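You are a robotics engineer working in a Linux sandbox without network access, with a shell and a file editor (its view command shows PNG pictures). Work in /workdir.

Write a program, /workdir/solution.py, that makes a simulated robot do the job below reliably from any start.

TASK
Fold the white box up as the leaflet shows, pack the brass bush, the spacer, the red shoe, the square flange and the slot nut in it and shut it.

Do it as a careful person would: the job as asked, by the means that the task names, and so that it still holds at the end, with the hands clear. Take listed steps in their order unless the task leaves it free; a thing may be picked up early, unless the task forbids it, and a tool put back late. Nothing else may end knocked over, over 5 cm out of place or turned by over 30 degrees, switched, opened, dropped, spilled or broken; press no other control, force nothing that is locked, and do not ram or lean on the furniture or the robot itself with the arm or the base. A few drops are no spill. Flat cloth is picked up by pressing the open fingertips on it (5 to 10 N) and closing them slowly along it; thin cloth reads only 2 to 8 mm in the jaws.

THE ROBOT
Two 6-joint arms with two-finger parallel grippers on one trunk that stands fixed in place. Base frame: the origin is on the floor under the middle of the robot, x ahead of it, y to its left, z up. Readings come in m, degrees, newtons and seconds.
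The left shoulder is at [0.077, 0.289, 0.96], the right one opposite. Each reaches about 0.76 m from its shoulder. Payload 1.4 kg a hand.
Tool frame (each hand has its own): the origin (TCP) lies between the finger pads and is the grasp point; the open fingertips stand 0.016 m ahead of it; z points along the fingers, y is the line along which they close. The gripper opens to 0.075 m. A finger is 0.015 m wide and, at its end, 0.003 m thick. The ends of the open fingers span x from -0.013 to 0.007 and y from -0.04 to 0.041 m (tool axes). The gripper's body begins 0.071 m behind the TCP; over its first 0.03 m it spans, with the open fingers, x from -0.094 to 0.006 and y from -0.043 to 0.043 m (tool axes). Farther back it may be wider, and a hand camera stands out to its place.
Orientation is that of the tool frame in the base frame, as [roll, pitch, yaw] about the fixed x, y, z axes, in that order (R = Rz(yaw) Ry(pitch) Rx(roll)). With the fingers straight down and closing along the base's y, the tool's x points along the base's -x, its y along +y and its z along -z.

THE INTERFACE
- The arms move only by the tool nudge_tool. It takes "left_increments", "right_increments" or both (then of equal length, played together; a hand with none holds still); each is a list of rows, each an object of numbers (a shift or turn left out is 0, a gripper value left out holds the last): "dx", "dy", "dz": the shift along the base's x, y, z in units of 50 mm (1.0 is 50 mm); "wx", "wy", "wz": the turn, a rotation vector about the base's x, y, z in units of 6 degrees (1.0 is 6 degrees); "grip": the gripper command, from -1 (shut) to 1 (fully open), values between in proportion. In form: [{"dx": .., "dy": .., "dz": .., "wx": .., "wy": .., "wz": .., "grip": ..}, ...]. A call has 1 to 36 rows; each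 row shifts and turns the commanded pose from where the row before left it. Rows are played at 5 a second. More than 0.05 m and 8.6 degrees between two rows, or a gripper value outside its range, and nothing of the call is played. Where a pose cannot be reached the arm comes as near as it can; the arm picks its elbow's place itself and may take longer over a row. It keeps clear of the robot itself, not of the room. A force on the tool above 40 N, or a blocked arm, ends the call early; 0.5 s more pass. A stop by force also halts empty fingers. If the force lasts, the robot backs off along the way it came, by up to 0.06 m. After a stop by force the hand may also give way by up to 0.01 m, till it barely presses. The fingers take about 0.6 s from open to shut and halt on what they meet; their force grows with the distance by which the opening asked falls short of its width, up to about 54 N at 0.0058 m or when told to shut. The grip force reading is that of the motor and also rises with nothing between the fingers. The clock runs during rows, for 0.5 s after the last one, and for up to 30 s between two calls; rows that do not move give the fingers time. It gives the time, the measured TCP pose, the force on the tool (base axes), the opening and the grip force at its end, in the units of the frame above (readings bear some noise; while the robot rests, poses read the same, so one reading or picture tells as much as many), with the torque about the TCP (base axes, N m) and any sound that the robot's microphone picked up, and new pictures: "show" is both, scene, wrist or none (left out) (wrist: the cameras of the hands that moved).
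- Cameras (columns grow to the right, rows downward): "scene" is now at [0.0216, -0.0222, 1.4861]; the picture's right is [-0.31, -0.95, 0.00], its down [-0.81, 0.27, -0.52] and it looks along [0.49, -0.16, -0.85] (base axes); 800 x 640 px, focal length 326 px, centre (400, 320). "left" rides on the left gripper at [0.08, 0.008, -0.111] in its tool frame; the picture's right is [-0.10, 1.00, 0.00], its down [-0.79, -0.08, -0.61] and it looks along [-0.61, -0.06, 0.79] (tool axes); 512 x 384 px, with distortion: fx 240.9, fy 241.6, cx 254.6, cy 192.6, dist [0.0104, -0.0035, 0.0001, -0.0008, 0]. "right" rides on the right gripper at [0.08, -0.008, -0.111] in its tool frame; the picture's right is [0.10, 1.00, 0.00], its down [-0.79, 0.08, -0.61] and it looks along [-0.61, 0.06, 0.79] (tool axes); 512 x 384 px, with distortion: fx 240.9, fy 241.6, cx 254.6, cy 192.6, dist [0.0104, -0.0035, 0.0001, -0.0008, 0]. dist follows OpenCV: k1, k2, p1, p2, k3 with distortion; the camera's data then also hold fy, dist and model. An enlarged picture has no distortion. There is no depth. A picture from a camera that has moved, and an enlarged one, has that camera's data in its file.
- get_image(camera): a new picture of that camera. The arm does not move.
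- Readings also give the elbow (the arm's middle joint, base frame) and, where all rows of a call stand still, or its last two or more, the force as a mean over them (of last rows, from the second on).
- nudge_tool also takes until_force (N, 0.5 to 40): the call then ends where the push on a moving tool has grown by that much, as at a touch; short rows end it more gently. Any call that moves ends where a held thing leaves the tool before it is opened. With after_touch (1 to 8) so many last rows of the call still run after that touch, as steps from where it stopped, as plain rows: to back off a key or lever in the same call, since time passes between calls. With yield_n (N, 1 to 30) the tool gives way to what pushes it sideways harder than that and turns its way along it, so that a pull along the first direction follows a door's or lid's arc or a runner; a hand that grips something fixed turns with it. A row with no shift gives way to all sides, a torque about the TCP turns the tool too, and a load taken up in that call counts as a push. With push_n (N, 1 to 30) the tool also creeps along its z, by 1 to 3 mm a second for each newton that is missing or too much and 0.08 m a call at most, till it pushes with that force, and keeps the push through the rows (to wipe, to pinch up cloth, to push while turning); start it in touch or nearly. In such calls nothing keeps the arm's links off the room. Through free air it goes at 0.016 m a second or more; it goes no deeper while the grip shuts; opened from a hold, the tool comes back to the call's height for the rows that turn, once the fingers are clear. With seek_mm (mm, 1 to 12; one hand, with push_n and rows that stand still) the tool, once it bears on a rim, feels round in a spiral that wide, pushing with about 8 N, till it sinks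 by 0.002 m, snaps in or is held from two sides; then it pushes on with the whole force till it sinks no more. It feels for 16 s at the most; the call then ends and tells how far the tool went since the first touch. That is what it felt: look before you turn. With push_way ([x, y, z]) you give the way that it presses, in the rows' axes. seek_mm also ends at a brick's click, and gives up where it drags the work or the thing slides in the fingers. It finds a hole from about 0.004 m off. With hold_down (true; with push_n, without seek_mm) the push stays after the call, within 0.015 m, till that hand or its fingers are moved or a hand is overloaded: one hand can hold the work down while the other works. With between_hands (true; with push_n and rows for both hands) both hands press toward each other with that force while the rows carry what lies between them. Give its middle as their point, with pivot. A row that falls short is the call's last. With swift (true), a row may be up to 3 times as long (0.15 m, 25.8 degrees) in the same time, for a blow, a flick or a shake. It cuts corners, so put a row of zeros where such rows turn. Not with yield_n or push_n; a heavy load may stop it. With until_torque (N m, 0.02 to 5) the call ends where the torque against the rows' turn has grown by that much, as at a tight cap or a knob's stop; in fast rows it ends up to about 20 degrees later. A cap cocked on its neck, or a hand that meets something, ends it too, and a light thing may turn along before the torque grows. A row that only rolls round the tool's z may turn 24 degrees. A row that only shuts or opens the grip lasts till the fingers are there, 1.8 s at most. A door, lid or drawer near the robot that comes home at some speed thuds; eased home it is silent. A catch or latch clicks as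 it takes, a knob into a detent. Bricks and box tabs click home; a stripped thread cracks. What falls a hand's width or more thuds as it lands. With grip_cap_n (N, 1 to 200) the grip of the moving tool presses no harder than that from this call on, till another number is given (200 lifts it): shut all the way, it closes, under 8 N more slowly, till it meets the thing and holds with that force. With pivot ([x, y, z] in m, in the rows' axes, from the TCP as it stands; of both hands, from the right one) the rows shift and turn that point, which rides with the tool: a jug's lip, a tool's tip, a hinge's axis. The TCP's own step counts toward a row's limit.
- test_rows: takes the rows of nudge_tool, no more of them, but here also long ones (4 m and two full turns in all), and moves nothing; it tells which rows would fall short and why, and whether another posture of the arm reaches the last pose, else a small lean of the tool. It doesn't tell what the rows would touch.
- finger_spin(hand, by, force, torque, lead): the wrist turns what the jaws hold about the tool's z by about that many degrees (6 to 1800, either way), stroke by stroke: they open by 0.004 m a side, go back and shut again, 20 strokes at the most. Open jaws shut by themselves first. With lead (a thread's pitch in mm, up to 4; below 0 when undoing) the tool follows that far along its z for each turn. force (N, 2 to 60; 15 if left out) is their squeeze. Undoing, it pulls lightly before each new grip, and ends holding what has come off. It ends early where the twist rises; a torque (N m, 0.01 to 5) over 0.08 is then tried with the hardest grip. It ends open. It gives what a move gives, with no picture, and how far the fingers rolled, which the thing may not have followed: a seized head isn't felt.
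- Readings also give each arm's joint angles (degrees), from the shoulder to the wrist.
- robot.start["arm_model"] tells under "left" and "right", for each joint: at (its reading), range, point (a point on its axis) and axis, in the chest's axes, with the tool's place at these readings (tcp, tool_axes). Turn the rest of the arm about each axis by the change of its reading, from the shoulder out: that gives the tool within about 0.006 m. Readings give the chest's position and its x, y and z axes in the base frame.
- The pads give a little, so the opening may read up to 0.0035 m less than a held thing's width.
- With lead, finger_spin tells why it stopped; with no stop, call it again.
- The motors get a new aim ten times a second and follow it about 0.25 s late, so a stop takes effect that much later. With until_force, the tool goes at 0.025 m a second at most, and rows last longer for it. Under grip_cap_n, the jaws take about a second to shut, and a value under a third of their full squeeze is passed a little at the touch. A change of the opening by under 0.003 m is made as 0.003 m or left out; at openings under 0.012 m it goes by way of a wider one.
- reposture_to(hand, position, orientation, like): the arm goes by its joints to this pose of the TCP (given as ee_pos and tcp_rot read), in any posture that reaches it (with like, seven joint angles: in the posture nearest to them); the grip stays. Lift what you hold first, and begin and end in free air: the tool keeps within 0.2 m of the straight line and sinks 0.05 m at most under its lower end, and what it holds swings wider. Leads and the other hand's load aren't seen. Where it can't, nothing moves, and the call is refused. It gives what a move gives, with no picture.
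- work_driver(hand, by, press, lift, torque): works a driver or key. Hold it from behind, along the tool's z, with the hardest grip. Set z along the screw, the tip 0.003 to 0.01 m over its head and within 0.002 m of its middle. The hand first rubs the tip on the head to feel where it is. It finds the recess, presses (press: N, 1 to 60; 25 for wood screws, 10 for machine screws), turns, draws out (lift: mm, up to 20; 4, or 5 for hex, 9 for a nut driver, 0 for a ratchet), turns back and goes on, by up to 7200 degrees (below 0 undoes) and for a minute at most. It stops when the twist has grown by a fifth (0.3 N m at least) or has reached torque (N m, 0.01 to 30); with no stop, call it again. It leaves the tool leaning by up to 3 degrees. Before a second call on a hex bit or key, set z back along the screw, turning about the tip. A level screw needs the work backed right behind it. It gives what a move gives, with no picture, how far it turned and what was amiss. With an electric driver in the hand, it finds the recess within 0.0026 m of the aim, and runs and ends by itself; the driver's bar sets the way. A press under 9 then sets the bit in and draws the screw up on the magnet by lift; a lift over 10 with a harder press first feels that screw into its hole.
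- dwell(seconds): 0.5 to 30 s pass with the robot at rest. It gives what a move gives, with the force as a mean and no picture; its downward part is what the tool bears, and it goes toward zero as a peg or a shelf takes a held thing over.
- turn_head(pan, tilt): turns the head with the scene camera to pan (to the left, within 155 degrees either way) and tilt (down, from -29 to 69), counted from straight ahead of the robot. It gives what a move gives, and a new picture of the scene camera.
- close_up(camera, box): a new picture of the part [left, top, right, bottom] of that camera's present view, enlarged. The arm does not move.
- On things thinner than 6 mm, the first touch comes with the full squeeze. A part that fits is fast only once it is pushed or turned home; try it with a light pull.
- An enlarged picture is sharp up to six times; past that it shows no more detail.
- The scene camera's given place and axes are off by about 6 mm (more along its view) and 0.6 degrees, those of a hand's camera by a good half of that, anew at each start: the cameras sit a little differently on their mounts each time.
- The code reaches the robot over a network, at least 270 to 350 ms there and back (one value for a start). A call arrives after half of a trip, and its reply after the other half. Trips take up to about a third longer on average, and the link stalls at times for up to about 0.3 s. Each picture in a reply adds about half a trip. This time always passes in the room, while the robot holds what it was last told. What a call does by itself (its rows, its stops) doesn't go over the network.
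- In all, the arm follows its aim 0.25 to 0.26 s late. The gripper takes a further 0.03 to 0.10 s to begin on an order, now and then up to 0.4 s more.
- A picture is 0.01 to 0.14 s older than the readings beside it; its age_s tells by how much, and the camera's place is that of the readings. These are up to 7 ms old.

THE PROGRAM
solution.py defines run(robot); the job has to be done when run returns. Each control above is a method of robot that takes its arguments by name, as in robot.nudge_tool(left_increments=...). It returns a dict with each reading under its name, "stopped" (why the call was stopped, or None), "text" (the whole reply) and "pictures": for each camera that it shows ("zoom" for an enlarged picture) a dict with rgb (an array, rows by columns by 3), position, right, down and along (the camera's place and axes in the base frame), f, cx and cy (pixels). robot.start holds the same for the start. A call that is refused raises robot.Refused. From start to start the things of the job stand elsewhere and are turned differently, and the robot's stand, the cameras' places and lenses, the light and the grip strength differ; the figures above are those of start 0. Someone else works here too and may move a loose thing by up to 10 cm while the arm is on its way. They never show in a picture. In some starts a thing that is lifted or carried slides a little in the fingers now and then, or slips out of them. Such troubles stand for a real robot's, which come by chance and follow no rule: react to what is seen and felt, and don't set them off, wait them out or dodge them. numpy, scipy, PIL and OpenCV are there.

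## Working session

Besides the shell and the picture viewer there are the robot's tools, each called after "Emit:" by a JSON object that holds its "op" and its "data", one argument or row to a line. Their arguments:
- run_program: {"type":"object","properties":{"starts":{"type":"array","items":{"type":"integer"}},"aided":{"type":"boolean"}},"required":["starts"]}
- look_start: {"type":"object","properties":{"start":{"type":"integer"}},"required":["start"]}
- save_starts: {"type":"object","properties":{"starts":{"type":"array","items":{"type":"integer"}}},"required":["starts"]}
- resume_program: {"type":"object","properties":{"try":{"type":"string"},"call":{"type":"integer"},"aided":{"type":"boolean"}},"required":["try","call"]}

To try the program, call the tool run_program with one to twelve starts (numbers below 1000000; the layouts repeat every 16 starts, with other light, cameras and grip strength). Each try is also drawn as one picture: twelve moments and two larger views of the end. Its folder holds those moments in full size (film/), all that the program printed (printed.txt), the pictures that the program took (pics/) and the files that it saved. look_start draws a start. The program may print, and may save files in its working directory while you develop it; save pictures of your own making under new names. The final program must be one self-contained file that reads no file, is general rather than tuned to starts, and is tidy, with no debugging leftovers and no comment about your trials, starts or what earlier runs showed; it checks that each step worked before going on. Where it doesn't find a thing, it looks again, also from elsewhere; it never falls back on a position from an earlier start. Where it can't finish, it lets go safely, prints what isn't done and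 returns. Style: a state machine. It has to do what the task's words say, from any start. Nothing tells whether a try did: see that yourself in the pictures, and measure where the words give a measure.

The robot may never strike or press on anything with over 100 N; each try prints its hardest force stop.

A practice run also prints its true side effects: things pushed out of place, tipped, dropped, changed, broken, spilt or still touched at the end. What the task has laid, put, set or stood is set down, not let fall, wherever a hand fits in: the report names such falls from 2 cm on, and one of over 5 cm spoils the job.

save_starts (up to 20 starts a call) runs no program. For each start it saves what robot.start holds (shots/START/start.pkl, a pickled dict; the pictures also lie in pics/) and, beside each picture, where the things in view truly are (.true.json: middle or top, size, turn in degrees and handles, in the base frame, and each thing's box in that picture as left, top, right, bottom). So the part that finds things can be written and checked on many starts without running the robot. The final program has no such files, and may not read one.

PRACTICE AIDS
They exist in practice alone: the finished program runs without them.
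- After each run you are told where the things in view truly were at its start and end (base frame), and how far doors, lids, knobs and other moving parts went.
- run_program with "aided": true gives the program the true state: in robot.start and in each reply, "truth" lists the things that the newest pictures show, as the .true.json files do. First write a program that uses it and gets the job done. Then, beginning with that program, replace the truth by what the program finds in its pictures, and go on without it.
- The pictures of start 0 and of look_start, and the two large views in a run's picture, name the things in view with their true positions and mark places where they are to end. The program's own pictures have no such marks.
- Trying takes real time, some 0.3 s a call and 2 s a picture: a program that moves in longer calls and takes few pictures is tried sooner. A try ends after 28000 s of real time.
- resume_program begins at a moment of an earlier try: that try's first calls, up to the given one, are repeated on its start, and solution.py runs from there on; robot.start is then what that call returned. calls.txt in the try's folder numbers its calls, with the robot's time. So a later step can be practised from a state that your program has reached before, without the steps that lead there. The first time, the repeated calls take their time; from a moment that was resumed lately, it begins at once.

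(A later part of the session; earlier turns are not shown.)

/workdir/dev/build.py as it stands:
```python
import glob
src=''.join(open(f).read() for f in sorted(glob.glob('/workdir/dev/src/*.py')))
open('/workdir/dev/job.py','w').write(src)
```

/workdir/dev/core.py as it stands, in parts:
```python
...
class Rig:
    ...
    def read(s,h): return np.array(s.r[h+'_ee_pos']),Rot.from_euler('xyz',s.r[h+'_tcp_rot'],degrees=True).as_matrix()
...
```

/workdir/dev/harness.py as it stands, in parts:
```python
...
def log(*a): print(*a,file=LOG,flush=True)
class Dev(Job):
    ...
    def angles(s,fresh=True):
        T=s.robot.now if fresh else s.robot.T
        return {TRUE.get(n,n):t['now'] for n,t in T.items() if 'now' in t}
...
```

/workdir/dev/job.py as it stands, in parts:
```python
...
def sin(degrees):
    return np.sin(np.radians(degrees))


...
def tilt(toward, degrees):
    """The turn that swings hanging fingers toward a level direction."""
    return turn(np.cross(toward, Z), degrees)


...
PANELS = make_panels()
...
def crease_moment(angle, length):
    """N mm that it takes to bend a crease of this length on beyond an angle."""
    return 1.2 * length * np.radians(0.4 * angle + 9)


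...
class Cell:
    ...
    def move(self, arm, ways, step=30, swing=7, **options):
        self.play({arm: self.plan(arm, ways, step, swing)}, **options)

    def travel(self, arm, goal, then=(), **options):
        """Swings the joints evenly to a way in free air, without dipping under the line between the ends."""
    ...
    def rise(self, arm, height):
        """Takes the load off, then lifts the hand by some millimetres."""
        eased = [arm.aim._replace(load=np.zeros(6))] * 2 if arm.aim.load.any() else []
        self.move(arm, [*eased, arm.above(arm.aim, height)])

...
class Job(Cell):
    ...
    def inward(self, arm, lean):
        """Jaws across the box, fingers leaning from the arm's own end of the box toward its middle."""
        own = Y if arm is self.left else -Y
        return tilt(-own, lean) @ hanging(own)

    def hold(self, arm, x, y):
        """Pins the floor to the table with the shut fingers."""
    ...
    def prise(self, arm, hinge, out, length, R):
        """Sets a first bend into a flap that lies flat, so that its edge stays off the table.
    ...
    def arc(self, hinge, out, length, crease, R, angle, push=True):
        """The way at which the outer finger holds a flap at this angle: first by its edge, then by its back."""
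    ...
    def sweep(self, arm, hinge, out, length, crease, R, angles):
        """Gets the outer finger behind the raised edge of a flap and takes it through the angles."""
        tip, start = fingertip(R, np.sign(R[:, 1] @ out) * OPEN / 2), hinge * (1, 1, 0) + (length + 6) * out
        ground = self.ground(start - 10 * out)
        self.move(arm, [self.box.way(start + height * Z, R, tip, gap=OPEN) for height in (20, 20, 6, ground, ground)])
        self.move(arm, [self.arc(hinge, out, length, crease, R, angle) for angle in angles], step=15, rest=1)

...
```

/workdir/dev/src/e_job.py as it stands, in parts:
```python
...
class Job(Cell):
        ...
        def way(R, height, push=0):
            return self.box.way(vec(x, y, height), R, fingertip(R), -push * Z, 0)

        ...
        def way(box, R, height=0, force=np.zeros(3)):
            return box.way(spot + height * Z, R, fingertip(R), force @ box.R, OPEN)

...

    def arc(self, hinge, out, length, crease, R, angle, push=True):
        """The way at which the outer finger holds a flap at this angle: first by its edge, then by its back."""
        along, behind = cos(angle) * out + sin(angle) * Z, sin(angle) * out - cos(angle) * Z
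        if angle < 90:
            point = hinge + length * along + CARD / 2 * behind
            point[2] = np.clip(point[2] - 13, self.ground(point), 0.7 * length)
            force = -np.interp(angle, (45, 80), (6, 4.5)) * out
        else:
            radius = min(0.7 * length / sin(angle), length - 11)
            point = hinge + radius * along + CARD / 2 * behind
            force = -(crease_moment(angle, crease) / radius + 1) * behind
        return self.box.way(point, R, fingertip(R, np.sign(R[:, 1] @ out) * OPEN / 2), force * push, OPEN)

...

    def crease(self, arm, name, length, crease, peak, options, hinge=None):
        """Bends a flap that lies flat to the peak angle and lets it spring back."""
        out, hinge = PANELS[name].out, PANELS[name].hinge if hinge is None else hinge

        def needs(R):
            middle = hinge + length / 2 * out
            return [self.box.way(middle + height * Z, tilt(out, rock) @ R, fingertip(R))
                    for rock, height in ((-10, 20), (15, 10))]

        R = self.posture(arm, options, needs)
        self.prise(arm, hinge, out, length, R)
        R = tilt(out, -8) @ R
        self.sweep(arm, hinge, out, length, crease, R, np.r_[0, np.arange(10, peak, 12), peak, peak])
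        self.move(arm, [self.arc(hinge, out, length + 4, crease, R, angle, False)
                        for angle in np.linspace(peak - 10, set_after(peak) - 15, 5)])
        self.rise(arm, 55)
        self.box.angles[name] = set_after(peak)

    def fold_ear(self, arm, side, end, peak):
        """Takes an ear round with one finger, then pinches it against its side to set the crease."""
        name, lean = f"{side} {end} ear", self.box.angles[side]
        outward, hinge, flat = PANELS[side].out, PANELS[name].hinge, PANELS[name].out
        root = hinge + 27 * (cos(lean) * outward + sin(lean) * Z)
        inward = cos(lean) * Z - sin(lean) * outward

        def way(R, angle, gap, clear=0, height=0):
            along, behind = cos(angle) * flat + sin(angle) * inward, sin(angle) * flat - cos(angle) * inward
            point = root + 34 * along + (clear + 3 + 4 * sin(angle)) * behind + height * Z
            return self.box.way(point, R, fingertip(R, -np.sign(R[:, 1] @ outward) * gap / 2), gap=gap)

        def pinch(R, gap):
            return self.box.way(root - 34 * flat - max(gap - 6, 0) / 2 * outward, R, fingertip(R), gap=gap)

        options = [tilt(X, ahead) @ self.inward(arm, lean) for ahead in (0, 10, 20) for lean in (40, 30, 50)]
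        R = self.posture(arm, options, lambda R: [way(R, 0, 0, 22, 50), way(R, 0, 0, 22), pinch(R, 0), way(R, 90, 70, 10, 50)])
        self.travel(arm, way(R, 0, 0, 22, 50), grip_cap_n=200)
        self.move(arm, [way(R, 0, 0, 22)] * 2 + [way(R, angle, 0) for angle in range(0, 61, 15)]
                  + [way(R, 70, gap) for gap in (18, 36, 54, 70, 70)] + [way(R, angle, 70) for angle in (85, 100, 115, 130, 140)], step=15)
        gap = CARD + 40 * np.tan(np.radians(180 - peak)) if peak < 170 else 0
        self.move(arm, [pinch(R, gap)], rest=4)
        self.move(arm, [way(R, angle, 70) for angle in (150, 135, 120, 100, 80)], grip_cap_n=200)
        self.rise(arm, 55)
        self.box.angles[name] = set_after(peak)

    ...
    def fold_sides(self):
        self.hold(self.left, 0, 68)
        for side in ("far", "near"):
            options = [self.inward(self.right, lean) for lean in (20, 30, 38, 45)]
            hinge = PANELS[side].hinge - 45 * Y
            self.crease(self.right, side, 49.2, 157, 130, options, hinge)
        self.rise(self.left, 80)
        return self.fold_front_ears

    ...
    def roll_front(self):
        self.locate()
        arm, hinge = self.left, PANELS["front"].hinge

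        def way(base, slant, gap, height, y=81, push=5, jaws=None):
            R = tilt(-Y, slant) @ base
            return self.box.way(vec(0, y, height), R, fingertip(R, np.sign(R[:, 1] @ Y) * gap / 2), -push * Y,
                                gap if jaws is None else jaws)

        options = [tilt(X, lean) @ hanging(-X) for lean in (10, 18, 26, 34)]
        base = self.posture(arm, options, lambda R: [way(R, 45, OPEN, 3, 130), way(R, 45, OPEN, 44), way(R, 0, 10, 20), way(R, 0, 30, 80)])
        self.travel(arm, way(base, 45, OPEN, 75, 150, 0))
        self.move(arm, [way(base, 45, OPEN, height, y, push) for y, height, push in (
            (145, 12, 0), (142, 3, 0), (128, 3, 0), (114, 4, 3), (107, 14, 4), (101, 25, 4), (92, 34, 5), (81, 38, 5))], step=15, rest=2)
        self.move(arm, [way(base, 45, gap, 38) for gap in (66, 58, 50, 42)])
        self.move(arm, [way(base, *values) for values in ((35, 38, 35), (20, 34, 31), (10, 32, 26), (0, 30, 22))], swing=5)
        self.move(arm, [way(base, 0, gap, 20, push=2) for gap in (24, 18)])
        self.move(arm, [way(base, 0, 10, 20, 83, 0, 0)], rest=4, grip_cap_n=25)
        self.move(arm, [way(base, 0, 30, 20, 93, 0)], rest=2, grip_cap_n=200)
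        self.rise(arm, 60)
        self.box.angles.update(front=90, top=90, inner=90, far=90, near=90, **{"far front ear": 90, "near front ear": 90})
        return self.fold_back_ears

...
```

```bash
cd /workdir && cut -c1-300 runs/034_start12/log.txt | grep -v prise
```

```text
== roll_front 104 272.1
105 locate [ 422. -112.  740.] -6.6  
107 roll_front:838 l [  1 149  52] [  1  96 105] g75.2 F [ 0 -3 -2]    
   err [-0.5 -0.2 -0.6] [ 3.1  1.6 -0.6] 0.75 sd [1.  0.5 0.5]
110 roll_front:838 l [  1 147  27] [ 1 94 79] g75.2 F [ 0 -3 -2]    
   err [-0.3 -0.3 -0.2] [ 2.6  1.6 -0.5] 0.61 sd [0.7 0.4 0.4]
113 roll_front:838 l [  1 144   4] [ 1 90 57] g75.2 F [ 0 -3 -2]    
   err [-0.4 -0.2 -0.1] [ 2.3  0.5 -1.9] 0.52 sd [0.4 0.6 0.7]
116 roll_front:838 l [  0 114   8] [ 0 61 62] g75.2 F [ 1 -6 -3]  front=24  
   err [-0.1 -0.1 -0.2] [2.5 3.2 0.6] 0.61 sd [0.4 0.3 0.3]
119 roll_front:838 l [ -1 102  23] [-2 49 76] g75.2 F [ 0 -3  2] box[0 0 2] -0 front=43  
   err [-0.1 -0.  -0.1] [ 1.4  3.  -1.6] 0.62 sd [1.  0.4 0.5]
122 roll_front:838 l [-2 84 33] [-1 30 86] g75.2 F [ 0 -5  3]  inner=76 top=6 front=76 fF=90 nF=98  
   err [-0.  -0.1 -0.2] [ 3.   4.7 -2. ] 0.72 sd [1.7 0.5 0.6]
125 roll_front:840 l [-1 81 38] [ 0 39 79] g58.4 F [ 0 -5  1]  inner=72 top=5 front=84 fF=98 nF=104  
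   err [-0.  -0.2 -0.2] [ 2.   3.9 -0.9] 0.7 sd [1.4 0.5 0.5]
128 roll_front:840 l [-1 78 42] [ 0 48 72] g42.0 F [ 0 -5 -1]  top=4 inner=67 front=89 fF=104 nF=110  
   err [ 0.4 -0.1  1.2] [-6.1  4.6  3.4] 0.49 sd [2.4 0.8 0.9]
131 roll_front:841 l [-1 74 42] [-1 44 65] g38.0 F [ 1 -6 -4]  inner=65 front=94 fF=110 nF=116 near=61 far=68  
   err [ 0.3 -0.3  1.1] [-5.6  4.7  2.9] 0.59 sd [2.  0.6 0.9]
134 roll_front:841 l [-2 70 43] [-2 41 59] g33.6 F [ 2 -7 -9]  top=8 inner=60 front=99 fF=119 nF=125 near=64 far=71  
   err [-0.1  0.6  0.9] [-3.7  5.6  4.5] 0.63 sd [3.8 0.7 1.6]
137 roll_front:841 l [-3 68 46] [-2 39 56] g30.4 F [  2  -9 -19]  top=12 inner=59 fF=123 nF=129 near=66 far=72  
   err [-0.4 -2.5  0.3] [-0.9  5.2  1.1] 0.92 sd [3.9 1.1 3.7]
140 roll_front:841 l [-4 69 47] [-4 39 52] g30.4 F [  2  -8 -28]  inner=60 top=14 fF=126 nF=133 near=68 far=72  
   err [-0.8 -2.6 -0.2] [0.4 5.2 4.2] 0.94 sd [2.8 0.5 3.2]
143 roll_front:841 l [-5 71 44] [-5 41 46] g30.4 F [  2  -6 -26]  inner=62 front=100 fF=129 nF=135 near=69  
   err [0. 0. 0.] [0. 0. 0.] 0.0 sd [8. 8. 8.]
146 roll_front:842 l [-3 67 43] [-3 49 44] g18.4 F [  2  -2 -28]  top=12 inner=65 front=102 fF=141 nF=140 near=72 far=71  
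   err [ 0.6 -2.9 -0.4] [-1.1 -0.8 -2.7] 0.73 sd [8.7 0.8 5.2]
149 roll_front:843 l [ 0 65 43] g0.0 F [  1   0 -28]  top=13 inner=63 front=104 fF=147 nF=147 near=70 far=70  
   err [ 1.8 -0.  -1. ] [-9.7 -4.4  9.9] 0.52 sd [1.8 1.6 4.5]
152 roll_front:844 l [ 1 67 43] [ 1 38 46] g29.2 F [  1   3 -26]  inner=65 top=10 fF=144 nF=144 near=68 far=68  
   err [ 0.8 -0.1 -0.6] [ 0.8 -4.1  1.2] 0.76 sd [7.3 0.7 4.6]
== fold_back_ears 155 323.6
end {'inner': 74.3, 'back': 0.4, 'top': 7.3, 'front': 60.1, 'near front ear': 83.9, 'far front ear': 84.7, 'near back ear': 0.3, 'far back ear': 0.2, 'near': 61.1, 'far': 63.5, 'lid': -0.4}
```

```bash
cd /workdir/dev && cat > ../solution.py <<'E'
import sys; sys.path.insert(0,'/workdir/dev')
import harness
from harness import *
class T(Dev):
    def fold_sides(self):
        self.hold(self.left, 0, 68)
        arm=self.right
        for side in ("far", "near"):
            R=self.inward(self.right, 30 if side=='far' else 20); hinge = PANELS[side].hinge - 45 * Y; out=PANELS[side].out
            self.prise(arm,hinge,out,49.2,R)
            R = tilt(out, -8) @ R
            self.sweep(arm, hinge, out, 49.2, 157, R, np.r_[0, np.arange(10, 131, 12)])
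            for a in (140,150,160,170,180,190,200):
                self.move(arm,[self.arc(hinge,out,49.2,157,R,a)],rest=1)
                if self.angles()[side]>166: break
            self.move(arm, [self.arc(hinge, out, 53, 157, R, angle, False) for angle in (160,140,120,100,80,70)])
            self.rise(arm,55)
            log(self.angles())
        self.rise(self.left, 80)
def run(robot): harness.run(robot,resume=('026_start12',54),cls=T)
E
```

```text
(no output)
```

Emit:
{"op": "resume_program", "data": {
  "try": "026_start12",
  "call": 54,
  "aided": true
}}

```text
start 12: the program ran to its end; ended at 177 s after 15 calls; force stops 0; side effects: sample box is still touched; sample box left side is still touched; picture: runs/035_start12/film.png
truly, at the start (base frame, m): white box middle [0.477, -0.137, 0.741], turned 165.0 degrees; brass bush middle [0.665, 0.299, 0.75], turned 50.0 degrees; white box inside top [0.476, -0.139, 0.743], turned 165.0 degrees; spacer middle [0.622, 0.19, 0.748], turned -124.0 degrees; red shoe middle [0.548, 0.212, 0.749], turned 56.0 degrees; square flange middle [0.462, 0.211, 0.748], turned -67.0 degrees; slot nut middle [0.403, 0.3, 0.75], turned 87.0 degrees; white box right side middle [0.369, -0.108, 0.741], turned to -0.0 degrees (shut 90.0, open 0.0); white box right front ear middle [0.397, -0.004, 0.741], turned to -0.0 degrees (shut 90.0, open 0.0); white box right back ear middle [0.342, -0.21, 0.741], turned to 0.0 degrees (shut 90.0, open 0.0); white box front wall middle [0.504, -0.034, 0.741], turned to -0.0 degrees (shut 90.0, open 0.0); white box back wall middle [0.449, -0.24, 0.741], turned to -0.0 degrees (shut 90.0, open 0.0); white box wall top middle [0.512, -0.007, 0.741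], turned to -0.0 degrees (shut 90.0, open 0.0); white box inner wall middle [0.519, 0.019, 0.741], turned to -0.0 degrees (shut 90.0, open 0.0); white box right lid wing middle [0.325, -0.314, 0.741], turned to 0.0 degrees (shut 90.0, open 0.0); black collet nut middle [0.439, 0.459, 0.752], turned 0.0 degrees
truly, at the end (base frame, m): white box middle [0.418, -0.111, 0.741], turned 173.0 degrees; brass bush middle [0.665, 0.299, 0.75], turned 50.0 degrees; white box inside top [0.418, -0.113, 0.743], turned 173.0 degrees; spacer middle [0.622, 0.19, 0.748], turned -124.0 degrees; red shoe middle [0.548, 0.212, 0.749], turned 56.0 degrees; square flange middle [0.462, 0.211, 0.748], turned -67.0 degrees; white box front wall middle [0.432, -0.006, 0.742], turned to 0.1 degrees (shut 90.0, open 0.0); white box wall top middle [0.436, 0.022, 0.742], turned to 0.0 degrees (shut 90.0, open 0.0); white box left side middle [0.482, -0.119, 0.752], turned to 155.8 degrees (shut 90.0, open 0.0); white box left back ear middle [0.48, -0.212, 0.773], turned to -59.4 degrees (shut 90.0, open 0.0); white box back wall middle [0.405, -0.217, 0.741], turned to 0.1 degrees (shut 90.0, open 0.0); white box left front ear middle [0.504, -0.029, 0.774], turned to -59.4 degrees (shut 90.0, open 0.0); white box inner wall middle [0.439, 0.049, 0.742], turned to 0.0 degrees (shut 90.0, open 0.0); white box right front ear middle [0.322, 0.01, 0.742], turned to -0.1 degrees (shut 90.0, open 0.0); white box right side middle [0.308, -0.097, 0.742], turned to 0.3 degrees (shut 90.0, open 0.0); white box right back ear middle [0.295, -0.202, 0.742], turned to 0.4 degrees (shut 90.0, open 0.0)
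truly, parts that move: white box right side turns from 90 (shut) to 0 (open) degrees: -0 at the start, -0 to 0.3 on the way, 0.3 at the end; white box right front ear turns from 90 (shut) to 0 (open) degrees: -0 at the start, -0.1 to -0 on the way, -0.1 at the end; white box right back ear turns from 90 (shut) to 0 (open) degrees: 0 at the start, 0 to 0.4 on the way, 0.4 at the end; white box front wall turns from 90 (shut) to 0 (open) degrees: -0 at the start, -0 to 0.2 on the way, 0.1 at the end; white box back wall turns from 90 (shut) to 0 (open) degrees: -0 at the start, -0 to 0.2 on the way, 0.1 at the end; white box wall top turns from 90 (shut) to 0 (open) degrees: -0 at the start, -0 to -0 on the way, 0 at the end; white box inner wall turns from 90 (shut) to 0 (open) degrees: -0 at the start, -0 to -0 on the way, 0 at the end; white box right lid wing turns from 90 (shut) to 0 (open) degrees: 0 at the start, 0 to 0 on the way, 0 at the end
SETBACK the right arm cannot reach far enough
```

```bash
cd /workdir && cut -c1-300 runs/035_start12/log.txt | grep -v prise
```

```text
== fold_sides 54 141.0
56 hold:612 l [ -9  76 -12] g0.0 F [  0   3 -21]    
62 sweep:702 r [142 -46   4] [ 68 -45  14] g74.8 F [ 0  2 -5]    
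63 sweep:703 r [ 60 -45  28] [-14 -45  40] g75.2 F [-5 -2  1]  far=131  
64 fold_sides:14 r [ 57 -45  26] [-17 -45  37] g75.2 F [-5 -1 -3]  far=136 fF=-3 fB=-3  
65 fold_sides:14 r [ 55 -45  24] [-19 -45  34] g75.2 F [-5  1 -8]  far=139 fF=-9 fB=-9  
66 fold_sides:14 r [ 54 -45  20] [-20 -45  30] g74.8 F [ -4   3 -15]  far=143 fB=-19 fF=-19  
67 fold_sides:14 r [ 54 -44  16] [-20 -44  25] g74.4 F [ -3   3 -18]  far=147 fB=-28 fF=-28  
68 fold_sides:14 r [ 57 -44  12] [-17 -43  20] g74.4 F [ -2   4 -22]  far=150 fB=-39 fF=-39  
SETBACK the right arm cannot reach far enough
end {'front': 0.1, 'top': 0.0, 'far': 152.3, 'far back ear': -47.4, 'back': 0.1, 'far front ear': -47.4, 'inner': 0.0, 'near front ear': -0.1, 'near': 0.3}
```

```bash
cd /workdir/dev && python - <<'E'
s=open('src/e_job.py').read()
s=s.replace("def arc(self, hinge, out, length, crease, R, angle, push=True):","def arc(self, hinge, out, length, crease, R, angle, push=True, extra=0):")
s=s.replace("force = -(crease_moment(angle, crease) / radius + 1) * behind","force = -(crease_moment(angle, crease) / radius + 1 + extra) * behind")
s=s.replace("radius = min(0.7 * length / sin(angle), length - 11)","radius = min(0.7 * length / sin(min(angle, 150)), length - 11)")
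s=s.replace("def crease(self, arm, name, length, crease, peak, options, hinge=None):","def crease(self, arm, name, length, crease, peak, options, hinge=None, extra=0):")
s=s.replace("""np.r_[0, np.arange(10, peak, 12), peak, peak])
""","""np.r_[0, np.arange(10, peak, 12)])
        self.move(arm, [self.arc(hinge, out, length, crease, R, peak, extra=extra)], rest=2)
""")
s=s.replace('self.crease(self.right, side, 49.2, 157, 130, options, hinge)','self.crease(self.right, side, 49.2, 157, 153, options, hinge, 13)\n            self.box.angles[side] = 78')
s=s.replace("(92, 34, 5), (81, 38, 5))]","(92, 34, 5), (80, 38, 5))]")
open('src/e_job.py','w').write(s)
E
cat > ../solution.py <<'E'
import sys; sys.path.insert(0,'/workdir/dev')
import harness
from harness import *
def run(robot): harness.run(robot,resume=('026_start12',54),stop='fold_back_ears',fine={'roll_front':2},film=('roll_front',),focus=(0,70,30))
E
```

```text
(no output)
```

Emit:
{"op": "resume_program", "data": {
  "try": "026_start12",
  "call": 54,
  "aided": true
}}

```text
start 12: the program ran to its end; ended at 313 s after 89 calls; force stops 0; side effects: sample box is still touched; picture: runs/036_start12/film.png
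truly, at the start (base frame, m): white box middle [0.477, -0.137, 0.741], turned 165.0 degrees; brass bush middle [0.665, 0.299, 0.75], turned 50.0 degrees; white box inside top [0.476, -0.139, 0.743], turned 165.0 degrees; spacer middle [0.622, 0.19, 0.748], turned -124.0 degrees; red shoe middle [0.548, 0.212, 0.749], turned 56.0 degrees; square flange middle [0.462, 0.211, 0.748], turned -67.0 degrees; slot nut middle [0.403, 0.3, 0.75], turned 87.0 degrees; white box right side middle [0.369, -0.108, 0.741], turned to -0.0 degrees (shut 90.0, open 0.0); white box right front ear middle [0.397, -0.004, 0.741], turned to -0.0 degrees (shut 90.0, open 0.0); white box right back ear middle [0.342, -0.21, 0.741], turned to 0.0 degrees (shut 90.0, open 0.0); white box front wall middle [0.504, -0.034, 0.741], turned to -0.0 degrees (shut 90.0, open 0.0); white box back wall middle [0.449, -0.24, 0.741], turned to -0.0 degrees (shut 90.0, open 0.0); white box wall top middle [0.512, -0.007, 0.741], turned to -0.0 degrees (shut 90.0, open 0.0); white box inner wall middle [0.519, 0.019, 0.741], turned to -0.0 degrees (shut 90.0, open 0.0); white box right lid wing middle [0.325, -0.314, 0.741], turned to 0.0 degrees (shut 90.0, open 0.0); black collet nut middle [0.439, 0.459, 0.752], turned 0.0 degrees
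truly, at the end (base frame, m): white box middle [0.422, -0.113, 0.741], turned 174.0 degrees; brass bush middle [0.665, 0.299, 0.75], turned 50.0 degrees; white box inside top [0.422, -0.114, 0.743], turned 174.0 degrees; spacer middle [0.622, 0.19, 0.748], turned -124.0 degrees; red shoe middle [0.548, 0.212, 0.749], turned 56.0 degrees; square flange middle [0.462, 0.211, 0.748], turned -67.0 degrees; white box back wall middle [0.411, -0.218, 0.742], turned to 0.5 degrees (shut 90.0, open 0.0); white box left front ear middle [0.493, -0.038, 0.77], turned to 81.8 degrees (shut 90.0, open 0.0); white box front wall middle [0.434, -0.007, 0.742], turned to 0.1 degrees (shut 90.0, open 0.0); white box left back ear middle [0.511, -0.227, 0.764], turned to -21.6 degrees (shut 90.0, open 0.0); white box right back ear middle [0.308, -0.205, 0.76], turned to -13.6 degrees (shut 90.0, open 0.0); white box wall top middle [0.437, 0.021, 0.742], turned to -1.4 degrees (shut 90.0, open 0.0); white box left side middle [0.512, -0.123, 0.766], turned to 80.6 degrees (shut 90.0, open 0.0); white box inner wall middle [0.44, 0.046, 0.752], turned to 27.8 degrees (shut 90.0, open 0.0); white box right side middle [0.325, -0.102, 0.763], turned to 62.2 degrees (shut 90.0, open 0.0); white box right front ear middle [0.34, 0.005, 0.765], turned to 6.2 degrees (shut 90.0, open 0.0)
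truly, parts that move: white box right side turns from 90 (shut) to 0 (open) degrees: -0 at the start, -0 to 147.5 on the way, 62.2 at the end; white box right front ear turns from 90 (shut) to 0 (open) degrees: -0 at the start, -28.3 to 25.7 on the way, 6.2 at the end; white box right back ear turns from 90 (shut) to 0 (open) degrees: 0 at the start, -28.3 to 0.4 on the way, -13.6 at the end; white box front wall turns from 90 (shut) to 0 (open) degrees: -0 at the start, -3.9 to 6.4 on the way, 0.1 at the end; white box back wall turns from 90 (shut) to 0 (open) degrees: -0 at the start, -0 to 1.1 on the way, 0.5 at the end; white box wall top turns from 90 (shut) to 0 (open) degrees: -0 at the start, -2.2 to 10.9 on the way, -1.4 at the end; white box inner wall turns from 90 (shut) to 0 (open) degrees: -0 at the start, -0 to 69.5 on the way, 27.8 at the end; white box right lid wing turns from 90 (shut) to 0 (open) degrees: 0 at the start, 0 to 0 on the way, 0 at the end
```

```bash
cd /workdir && cut -c1-300 runs/036_start12/log.txt | grep -v "prise\|sweep"
```

```text
== fold_sides 54 141.0
56 hold:612 l [ -9  75 -12] g0.0 F [  0   3 -22]    
64 crease:718 r [ 48 -47  15] [-27 -47  26] g75.2 F [-12   0  -8]  far=148 fB=-30 fF=-30  APART 14
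65 crease:719 r [108 -44  39] [ 34 -44  49] g74.4 F [ 0  0 -2]  far=80 fB=-22 fF=-22  
74 crease:718 r [-48 -45  20] [ 26 -45  32] g75.2 F [ 12   0 -20] box[ 2 -2  1] 1 near=148 nF=-28 nB=-28  APART 18
75 crease:719 r [-109  -45   38] [-34 -44  48] g75.2 F [ 1  1 -5] box[ 2 -2  1] 1 near=80 nB=-14 nF=-14  
== fold_front_ears 77 203.2
78 locate [ 421. -113.  740.] -6.4  
80 hold:612 r [ -8 -65  -6] g0.0 F [  0  -3 -23]    
82 fold_ear:742 l [67 60 33] [135  60  46] g70.0 F [ 0 -1  0]  fF=129 far=78 top=1  
83 fold_ear:745 l [74 47 25] [98 47 29] g24.4 F [-1  0  1]  fF=154 far=84 inner=1  
84 fold_ear:746 l [59 91 32] [128  92  44] g70.0 F [-1  1  3]  fF=83 far=78  
87 fold_ear:742 l [-84  87  21] [-154   83   27] g70.4 F [  3 -13  -8] box[1 0 3] 0 tilt1 back=1 nF=26 near=102 far=80 front=-4 top=3  
88 fold_ear:745 l [-83  55  24] [-107   55   25] g24.0 F [ 3 -5 -4]  back=0 nF=6 near=106 front=-0 top=-0  
89 fold_ear:746 l [-71  85  35] [-140   86   37] g69.6 F [3 4 2] box[1 0 2] 0 near=113 front=-1  
== crease_inner 90 234.6
91 locate [ 422. -113.  740.] -6.3  near=80 front=-0
99 crease:718 l [-5 67  4] [ -6 142   6] g75.2 F [ -1 -12  -5]  inner=70 top=5 nF=8  
100 crease:719 l [ -4 151  35] [-4 76 43] g75.2 F [ 1 -1  1]  inner=54 front=6 nF=12  
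== raise_front 101 261.4
102 locate [ 422. -113.  740.] -6.3  inner=36 front=-0 top=0 near=62
104 raise_front:822 l [ -3 137  23] g0.0 F [1 0 0]  nF=6  
105 raise_front:823 l [  1 101  61] g0.0 F [ 1  1 -2]    
106 raise_front:824 l [ 0 94 78] [  0 133  90] g40.0 F [-2 -1  4]    
== roll_front 107 275.1
108 locate [ 422. -113.  740.] -6.3  
110 roll_front:840 l [  0 150  52] [  0  96 105] g75.2 F [ 1 -4 -3]    
112 roll_front:840 l [ -1 148  26] [-1 95 79] g75.2 F [ 1 -5 -3]    
114 roll_front:840 l [  1 142   7] [ 0 89 60] g74.8 F [ 1 -4 -4]  inner=24 top=-2  
116 roll_front:840 l [  0 108   9] [-1 56 63] g75.2 F [ 0 -1 -1]  top=-2 inner=28  
118 roll_front:840 l [ 0 93 29] [-2 41 84] g75.2 F [0 1 1]    
120 roll_front:840 l [-2 69 45] [ -3  19 101] g75.2 F [ 0 -1 -1]    
122 roll_front:842 l [-2 71 47] [-2 32 90] g57.6 F [ 1 -2 -2]    
124 roll_front:842 l [-2 71 46] [-2 43 77] g42.4 F [ 0 -1  0]    
126 roll_front:843 l [-1 67 45] [-2 37 69] g38.4 F [ 1 -1 -2]    
128 roll_front:843 l [ 0 64 40] [ 0 34 57] g34.4 F [ 0  0 -1]    
130 roll_front:843 l [ 2 62 35] [ 2 33 46] g31.2 F [ 0 -1 -2]    
132 roll_front:843 l [ 3 60 28] [ 3 30 33] g31.2 F [0 0 0]    
134 roll_front:843 l [ 3 61 25] [ 3 30 27] g31.2 F [ 0  0 -1]    
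136 roll_front:844 l [-1 72 19] [-1 54 20] g18.0 F [0 0 1]    
138 roll_front:845 l [-1 77 21] g0.0 F [ 0  0 -2]    
140 roll_front:846 l [-1 63 20] [-1 93 20] g30.0 F [ 0  0 -1]    
== fold_back_ears 142 312.0
end {'back': 0.5, 'far front ear': 81.8, 'front': 0.1, 'far back ear': -21.6, 'near back ear': -13.6, 'top': -1.4, 'far': 80.6, 'inner': 27.8, 'near': 62.2}
```

```bash
cd /workdir/dev && python - <<'E'
s=open('src/e_job.py').read()
s=s.replace("root = hinge + 27 * (cos(lean)","root = hinge + 13 * (cos(lean)")
s=s.replace("point = root + 34 * along + (clear + 3 + 4 * sin(angle)) * behind + height * Z\n","point = root + 37 * along + (clear + 3 + 4 * sin(angle)) * behind\n            point[2] = root[2] + height\n")
s=s.replace("options = [tilt(X, ahead) @ self.inward(arm, lean) for ahead in (0, 10, 20) for lean in (40, 30, 50)]","options = [tilt(-outward, ahead) @ self.inward(arm, lean) for ahead in (10, 3, -5) for lean in (40, 30, 50)]")
s=s.replace("[way(R, 0, 0, 22, 50), way(R, 0, 0, 22), pinch(R, 0), way(R, 90, 70, 10, 50)]","[way(R, 0, 0, 28, 65), way(R, 0, 0, 28), pinch(R, 0), way(R, 90, 70, 10, 65)]")
s=s.replace("self.travel(arm, way(R, 0, 0, 22, 50)","self.travel(arm, way(R, 0, 0, 28, 65)").replace("[way(R, 0, 0, 22)] * 2","[way(R, 0, 0, 28)] * 2")
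s=s.replace("""(150, 135, 120, 100, 80)], grip_cap_n=200)
        self.rise(arm, 55)""","""(150, 135, 120, 100, 75)], grip_cap_n=200)
        self.rise(arm, 65)""")
open('src/e_job.py','w').write(s)
E
python fake.py "[(.415,-.12,2),(.43,-.115,-6)]"; sed -i "s/('026_start12',54)/('036_start12',77)/" ../solution.py
```

```text
 hold left [0] 56; crease right [1] 16; crease right [0] 29; hold right [0] 32; fold_ear left [2] 27; fold_ear left [0] 37; crease left [0] 37; raise_front left [5] 23; roll_front left [0] 20;
15
== fold_back_ears 77 140.8
 hold left [0] 51; crease right [0] 14; crease right [0] 32; hold right [0] 44; fold_ear left [8] 25; fold_ear left [0] 42; crease left [0] 38; raise_front left [2] 20; roll_front left [1] 33;
15
== fold_back_ears 77 142.4
(0.415, -0.12, 2)
(0.43, -0.115, -6)
```

Emit:
{"op": "resume_program", "data": {
  "try": "036_start12",
  "call": 77,
  "aided": true
}}

```text
start 12: the program ran to its end; ended at 314 s after 66 calls; force stops 0; side effects: sample box is still touched; picture: runs/037_start12/film.png
truly, at the start (base frame, m): white box middle [0.477, -0.137, 0.741], turned 165.0 degrees; brass bush middle [0.665, 0.299, 0.75], turned 50.0 degrees; white box inside top [0.476, -0.139, 0.743], turned 165.0 degrees; spacer middle [0.622, 0.19, 0.748], turned -124.0 degrees; red shoe middle [0.548, 0.212, 0.749], turned 56.0 degrees; square flange middle [0.462, 0.211, 0.748], turned -67.0 degrees; slot nut middle [0.403, 0.3, 0.75], turned 87.0 degrees; white box right side middle [0.369, -0.108, 0.741], turned to -0.0 degrees (shut 90.0, open 0.0); white box right front ear middle [0.397, -0.004, 0.741], turned to -0.0 degrees (shut 90.0, open 0.0); white box right back ear middle [0.342, -0.21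, 0.741], turned to 0.0 degrees (shut 90.0, open 0.0); white box front wall middle [0.504, -0.034, 0.741], turned to -0.0 degrees (shut 90.0, open 0.0); white box back wall middle [0.449, -0.24, 0.741], turned to -0.0 degrees (shut 90.0, open 0.0); white box wall top middle [0.512, -0.007, 0.741], turned to -0.0 degrees (shut 90.0, open 0.0); white box inner wall middle [0.519, 0.019, 0.741], turned to -0.0 degrees (shut 90.0, open 0.0); white box right lid wing middle [0.325, -0.314, 0.741], turned to 0.0 degrees (shut 90.0, open 0.0); black collet nut middle [0.439, 0.459, 0.752], turned 0.0 degrees
truly, at the end (base frame, m): white box middle [0.422, -0.112, 0.741], turned 174.0 degrees; brass bush middle [0.665, 0.299, 0.75], turned 50.0 degrees; white box inside top [0.422, -0.114, 0.743], turned 174.0 degrees; spacer middle [0.622, 0.19, 0.748], turned -124.0 degrees; red shoe middle [0.548, 0.212, 0.749], turned 56.0 degrees; square flange middle [0.462, 0.211, 0.748], turned -67.0 degrees; white box inner wall middle [0.433, -0.019, 0.8], turned to 85.7 degrees (shut 90.0, open 0.0); white box back wall middle [0.41, -0.218, 0.742], turned to 0.4 degrees (shut 90.0, open 0.0); white box wall top middle [0.435, 0.0, 0.784], turned to 7.1 degrees (shut 90.0, open 0.0); white box front wall middle [0.433, -0.017, 0.761], turned to 53.2 degrees (shut 90.0, open 0.0); white box right front ear middle [0.369, -0.024, 0.771], turned to 82.4 degrees (shut 90.0, open 0.0); white box left front ear middle [0.493, -0.037, 0.77], turned to 81.3 degrees (shut 90.0, open 0.0); white box right back ear middle [0.314, -0.206, 0.764], turned to -13.6 degrees (shut 90.0, open 0.0); white box left back ear middle [0.51, -0.227, 0.764], turned to -21.7 degrees (shut 90.0, open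 0.0); white box right side middle [0.332, -0.102, 0.766], turned to 79.7 degrees (shut 90.0, open 0.0); white box left side middle [0.512, -0.123, 0.766], turned to 80.7 degrees (shut 90.0, open 0.0)
truly, parts that move: white box right side turns from 90 (shut) to 0 (open) degrees: -0 at the start, -0 to 147.5 on the way, 79.7 at the end; white box right front ear turns from 90 (shut) to 0 (open) degrees: -0 at the start, -28.3 to 153.6 on the way, 82.4 at the end; white box right back ear turns from 90 (shut) to 0 (open) degrees: 0 at the start, -28.3 to 0.4 on the way, -13.6 at the end; white box front wall turns from 90 (shut) to 0 (open) degrees: -0 at the start, -0.3 to 93.2 on the way, 53.2 at the end; white box back wall turns from 90 (shut) to 0 (open) degrees: -0 at the start, -0 to 1.3 on the way, 0.4 at the end; white box wall top turns from 90 (shut) to 0 (open) degrees: -0 at the start, -0 to 19.5 on the way, 7.1 at the end; white box inner wall turns from 90 (shut) to 0 (open) degrees: -0 at the start, -0 to 154.6 on the way, 85.7 at the end; white box right lid wing turns from 90 (shut) to 0 (open) degrees: 0 at the start, 0 to 0 on the way, 0 at the end
```

```bash
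cd /workdir && cut -c1-300 runs/037_start12/log.txt | grep -v "prise\|sweep"
```

```text
== fold_front_ears 77 203.2
78 locate [ 421. -113.  740.] -6.4  
80 hold:612 r [ -8 -65  -6] g0.0 F [  0  -3 -23]    
82 fold_ear:743 l [60 54 16] [130  54  22] g69.6 F [ 1  0 -1]  fF=131 far=78  
83 fold_ear:746 l [69 46 11] [93 46 14] g24.0 F [0 0 0]  fF=151 far=89  
84 fold_ear:747 l [56 96 11] [125  96  17] g69.6 F [0 1 2]  fF=82 far=78  
87 fold_ear:743 l [-132   57    2] [-63  57  14] g70.4 F [ 1 -4 -6]  nF=138 near=76  
88 fold_ear:746 l [-92  48  12] [-69  48  16] g23.6 F [ 1 -4 -5]  nF=154 near=75  
89 fold_ear:747 l [-126   96    1] [-57  97  13] g70.4 F [ 0 -1  0]  nF=83 near=74  
== crease_inner 90 235.1
91 locate [ 422. -113.  740.] -6.3  
99 crease:718 l [  0 101   5] [ 0 27 16] g74.4 F [  0  -2 -10]  inner=155 top=20  
100 crease:719 l [ -1 147  35] [-1 73 45] g74.4 F [0 0 0]  inner=85 top=7  
== raise_front 101 261.9
102 locate [ 422. -112.  740.] -6.2  
104 raise_front:823 l [ -1 135  23] g2.4 F [0 1 0]  inner=82 top=6  
105 raise_front:824 l [ -2 104  59] g2.4 F [2 0 0] box[0 0 3] 0 tilt1 inner=80 top=7 back=1 front=39 far=80  
106 raise_front:825 l [ 1 94 78] [  1 132  90] g40.4 F [-1  0  2]  back=0 inner=81 front=16  
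== roll_front 107 275.9
108 locate [ 422. -112.  740.] -6.2  
110 roll_front:841 l [  1 150  52] [  1  96 105] g75.2 F [ 0 -4 -3]    
112 roll_front:841 l [  0 148  27] [ 0 95 79] g75.2 F [ 0 -4 -3]    
114 roll_front:841 l [  0 144   4] [ 0 90 57] g75.2 F [ 0 -3 -2]    
116 roll_front:841 l [  1 112   6] [ 1 59 60] g75.2 F [ 0 -4 -2]  front=24  
118 roll_front:841 l [  1 100  22] [ 0 47 75] g75.2 F [-1 -1  3] box[0 0 2] 0 tilt1 front=42  
120 roll_front:841 l [-1 82 34] [-1 28 87] g75.2 F [ 0 -4  3] box[0 0 3] 0 tilt1 top=6 back=1 front=78 fF=87 nF=87  
122 roll_front:843 l [ 0 80 39] [ 0 38 80] g58.4 F [ 0 -4  2]  inner=78 top=6 back=0 front=86 fF=89 nF=95 far=81  
124 roll_front:843 l [ 0 77 43] [ 0 47 73] g42.4 F [ 0 -5 -1]  inner=77 front=90 fF=91 nF=99  
126 roll_front:844 l [-1 75 42] [-1 45 65] g38.4 F [ 1 -6 -4]  front=92 fF=100 nF=100  
128 roll_front:844 l [-1 74 41] [-1 45 56] g33.2 F [ 1 -7 -8]  top=8 inner=76 front=93 fF=110 nF=103 near=77  
130 roll_front:844 l [-2 74 42] [-2 43 53] g33.2 F [  2  -9 -16]  top=11 fF=110 nF=104 near=78  
132 roll_front:844 l [-2 73 45] [-3 43 49] g30.0 F [  2  -8 -25]  top=12 inner=80 fF=108 near=80  
134 roll_front:844 l [-3 75 45] [-3 45 46] g30.0 F [  1  -7 -29]  top=13 inner=82 fF=107 near=80  
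136 roll_front:845 l [-3 77 42] [-3 52 44] g25.6 F [  1  -3 -28]  top=1 inner=98 front=92 fF=104 nF=101 near=81  
138 roll_front:846 l [-1 81 42] [-1 59 43] g21.2 F [  1  -1 -27]  inner=102 fF=102 nF=100 near=82  
140 roll_front:847 l [-2 58 42] [-2 88 42] g29.6 F [  1  -2 -28]  top=12 inner=97 front=91 near=84  
== fold_back_ears 142 313.6
end {'inner': 85.8, 'back': 0.4, 'top': 7.1, 'front': 53.2, 'near front ear': 82.4, 'far front ear': 81.3, 'near back ear': -13.6, 'far back ear': -21.7, 'near': 79.7}
```

```bash
cd /workdir; ls dev dev/src; wc -l dev/src/* dev/harness.py; cat solution.py
```

```text
dev:
__pycache__
build.py
core.py
fake.py
harness.py
job.py
kin.py
sheet.py
src
th7.pkl
vis.py

dev/src:
a_base.py
b_box.py
c_vision.py
d_cell.py
e_job.py
  208 dev/src/a_base.py
  119 dev/src/b_box.py
  121 dev/src/c_vision.py
  124 dev/src/d_cell.py
  288 dev/src/e_job.py
  104 dev/harness.py
  964 total
import sys; sys.path.insert(0,'/workdir/dev')
import harness
from harness import *
def run(robot): harness.run(robot,resume=('036_start12',77),stop='fold_back_ears',fine={'roll_front':2},film=('roll_front',),focus=(0,70,30))
```

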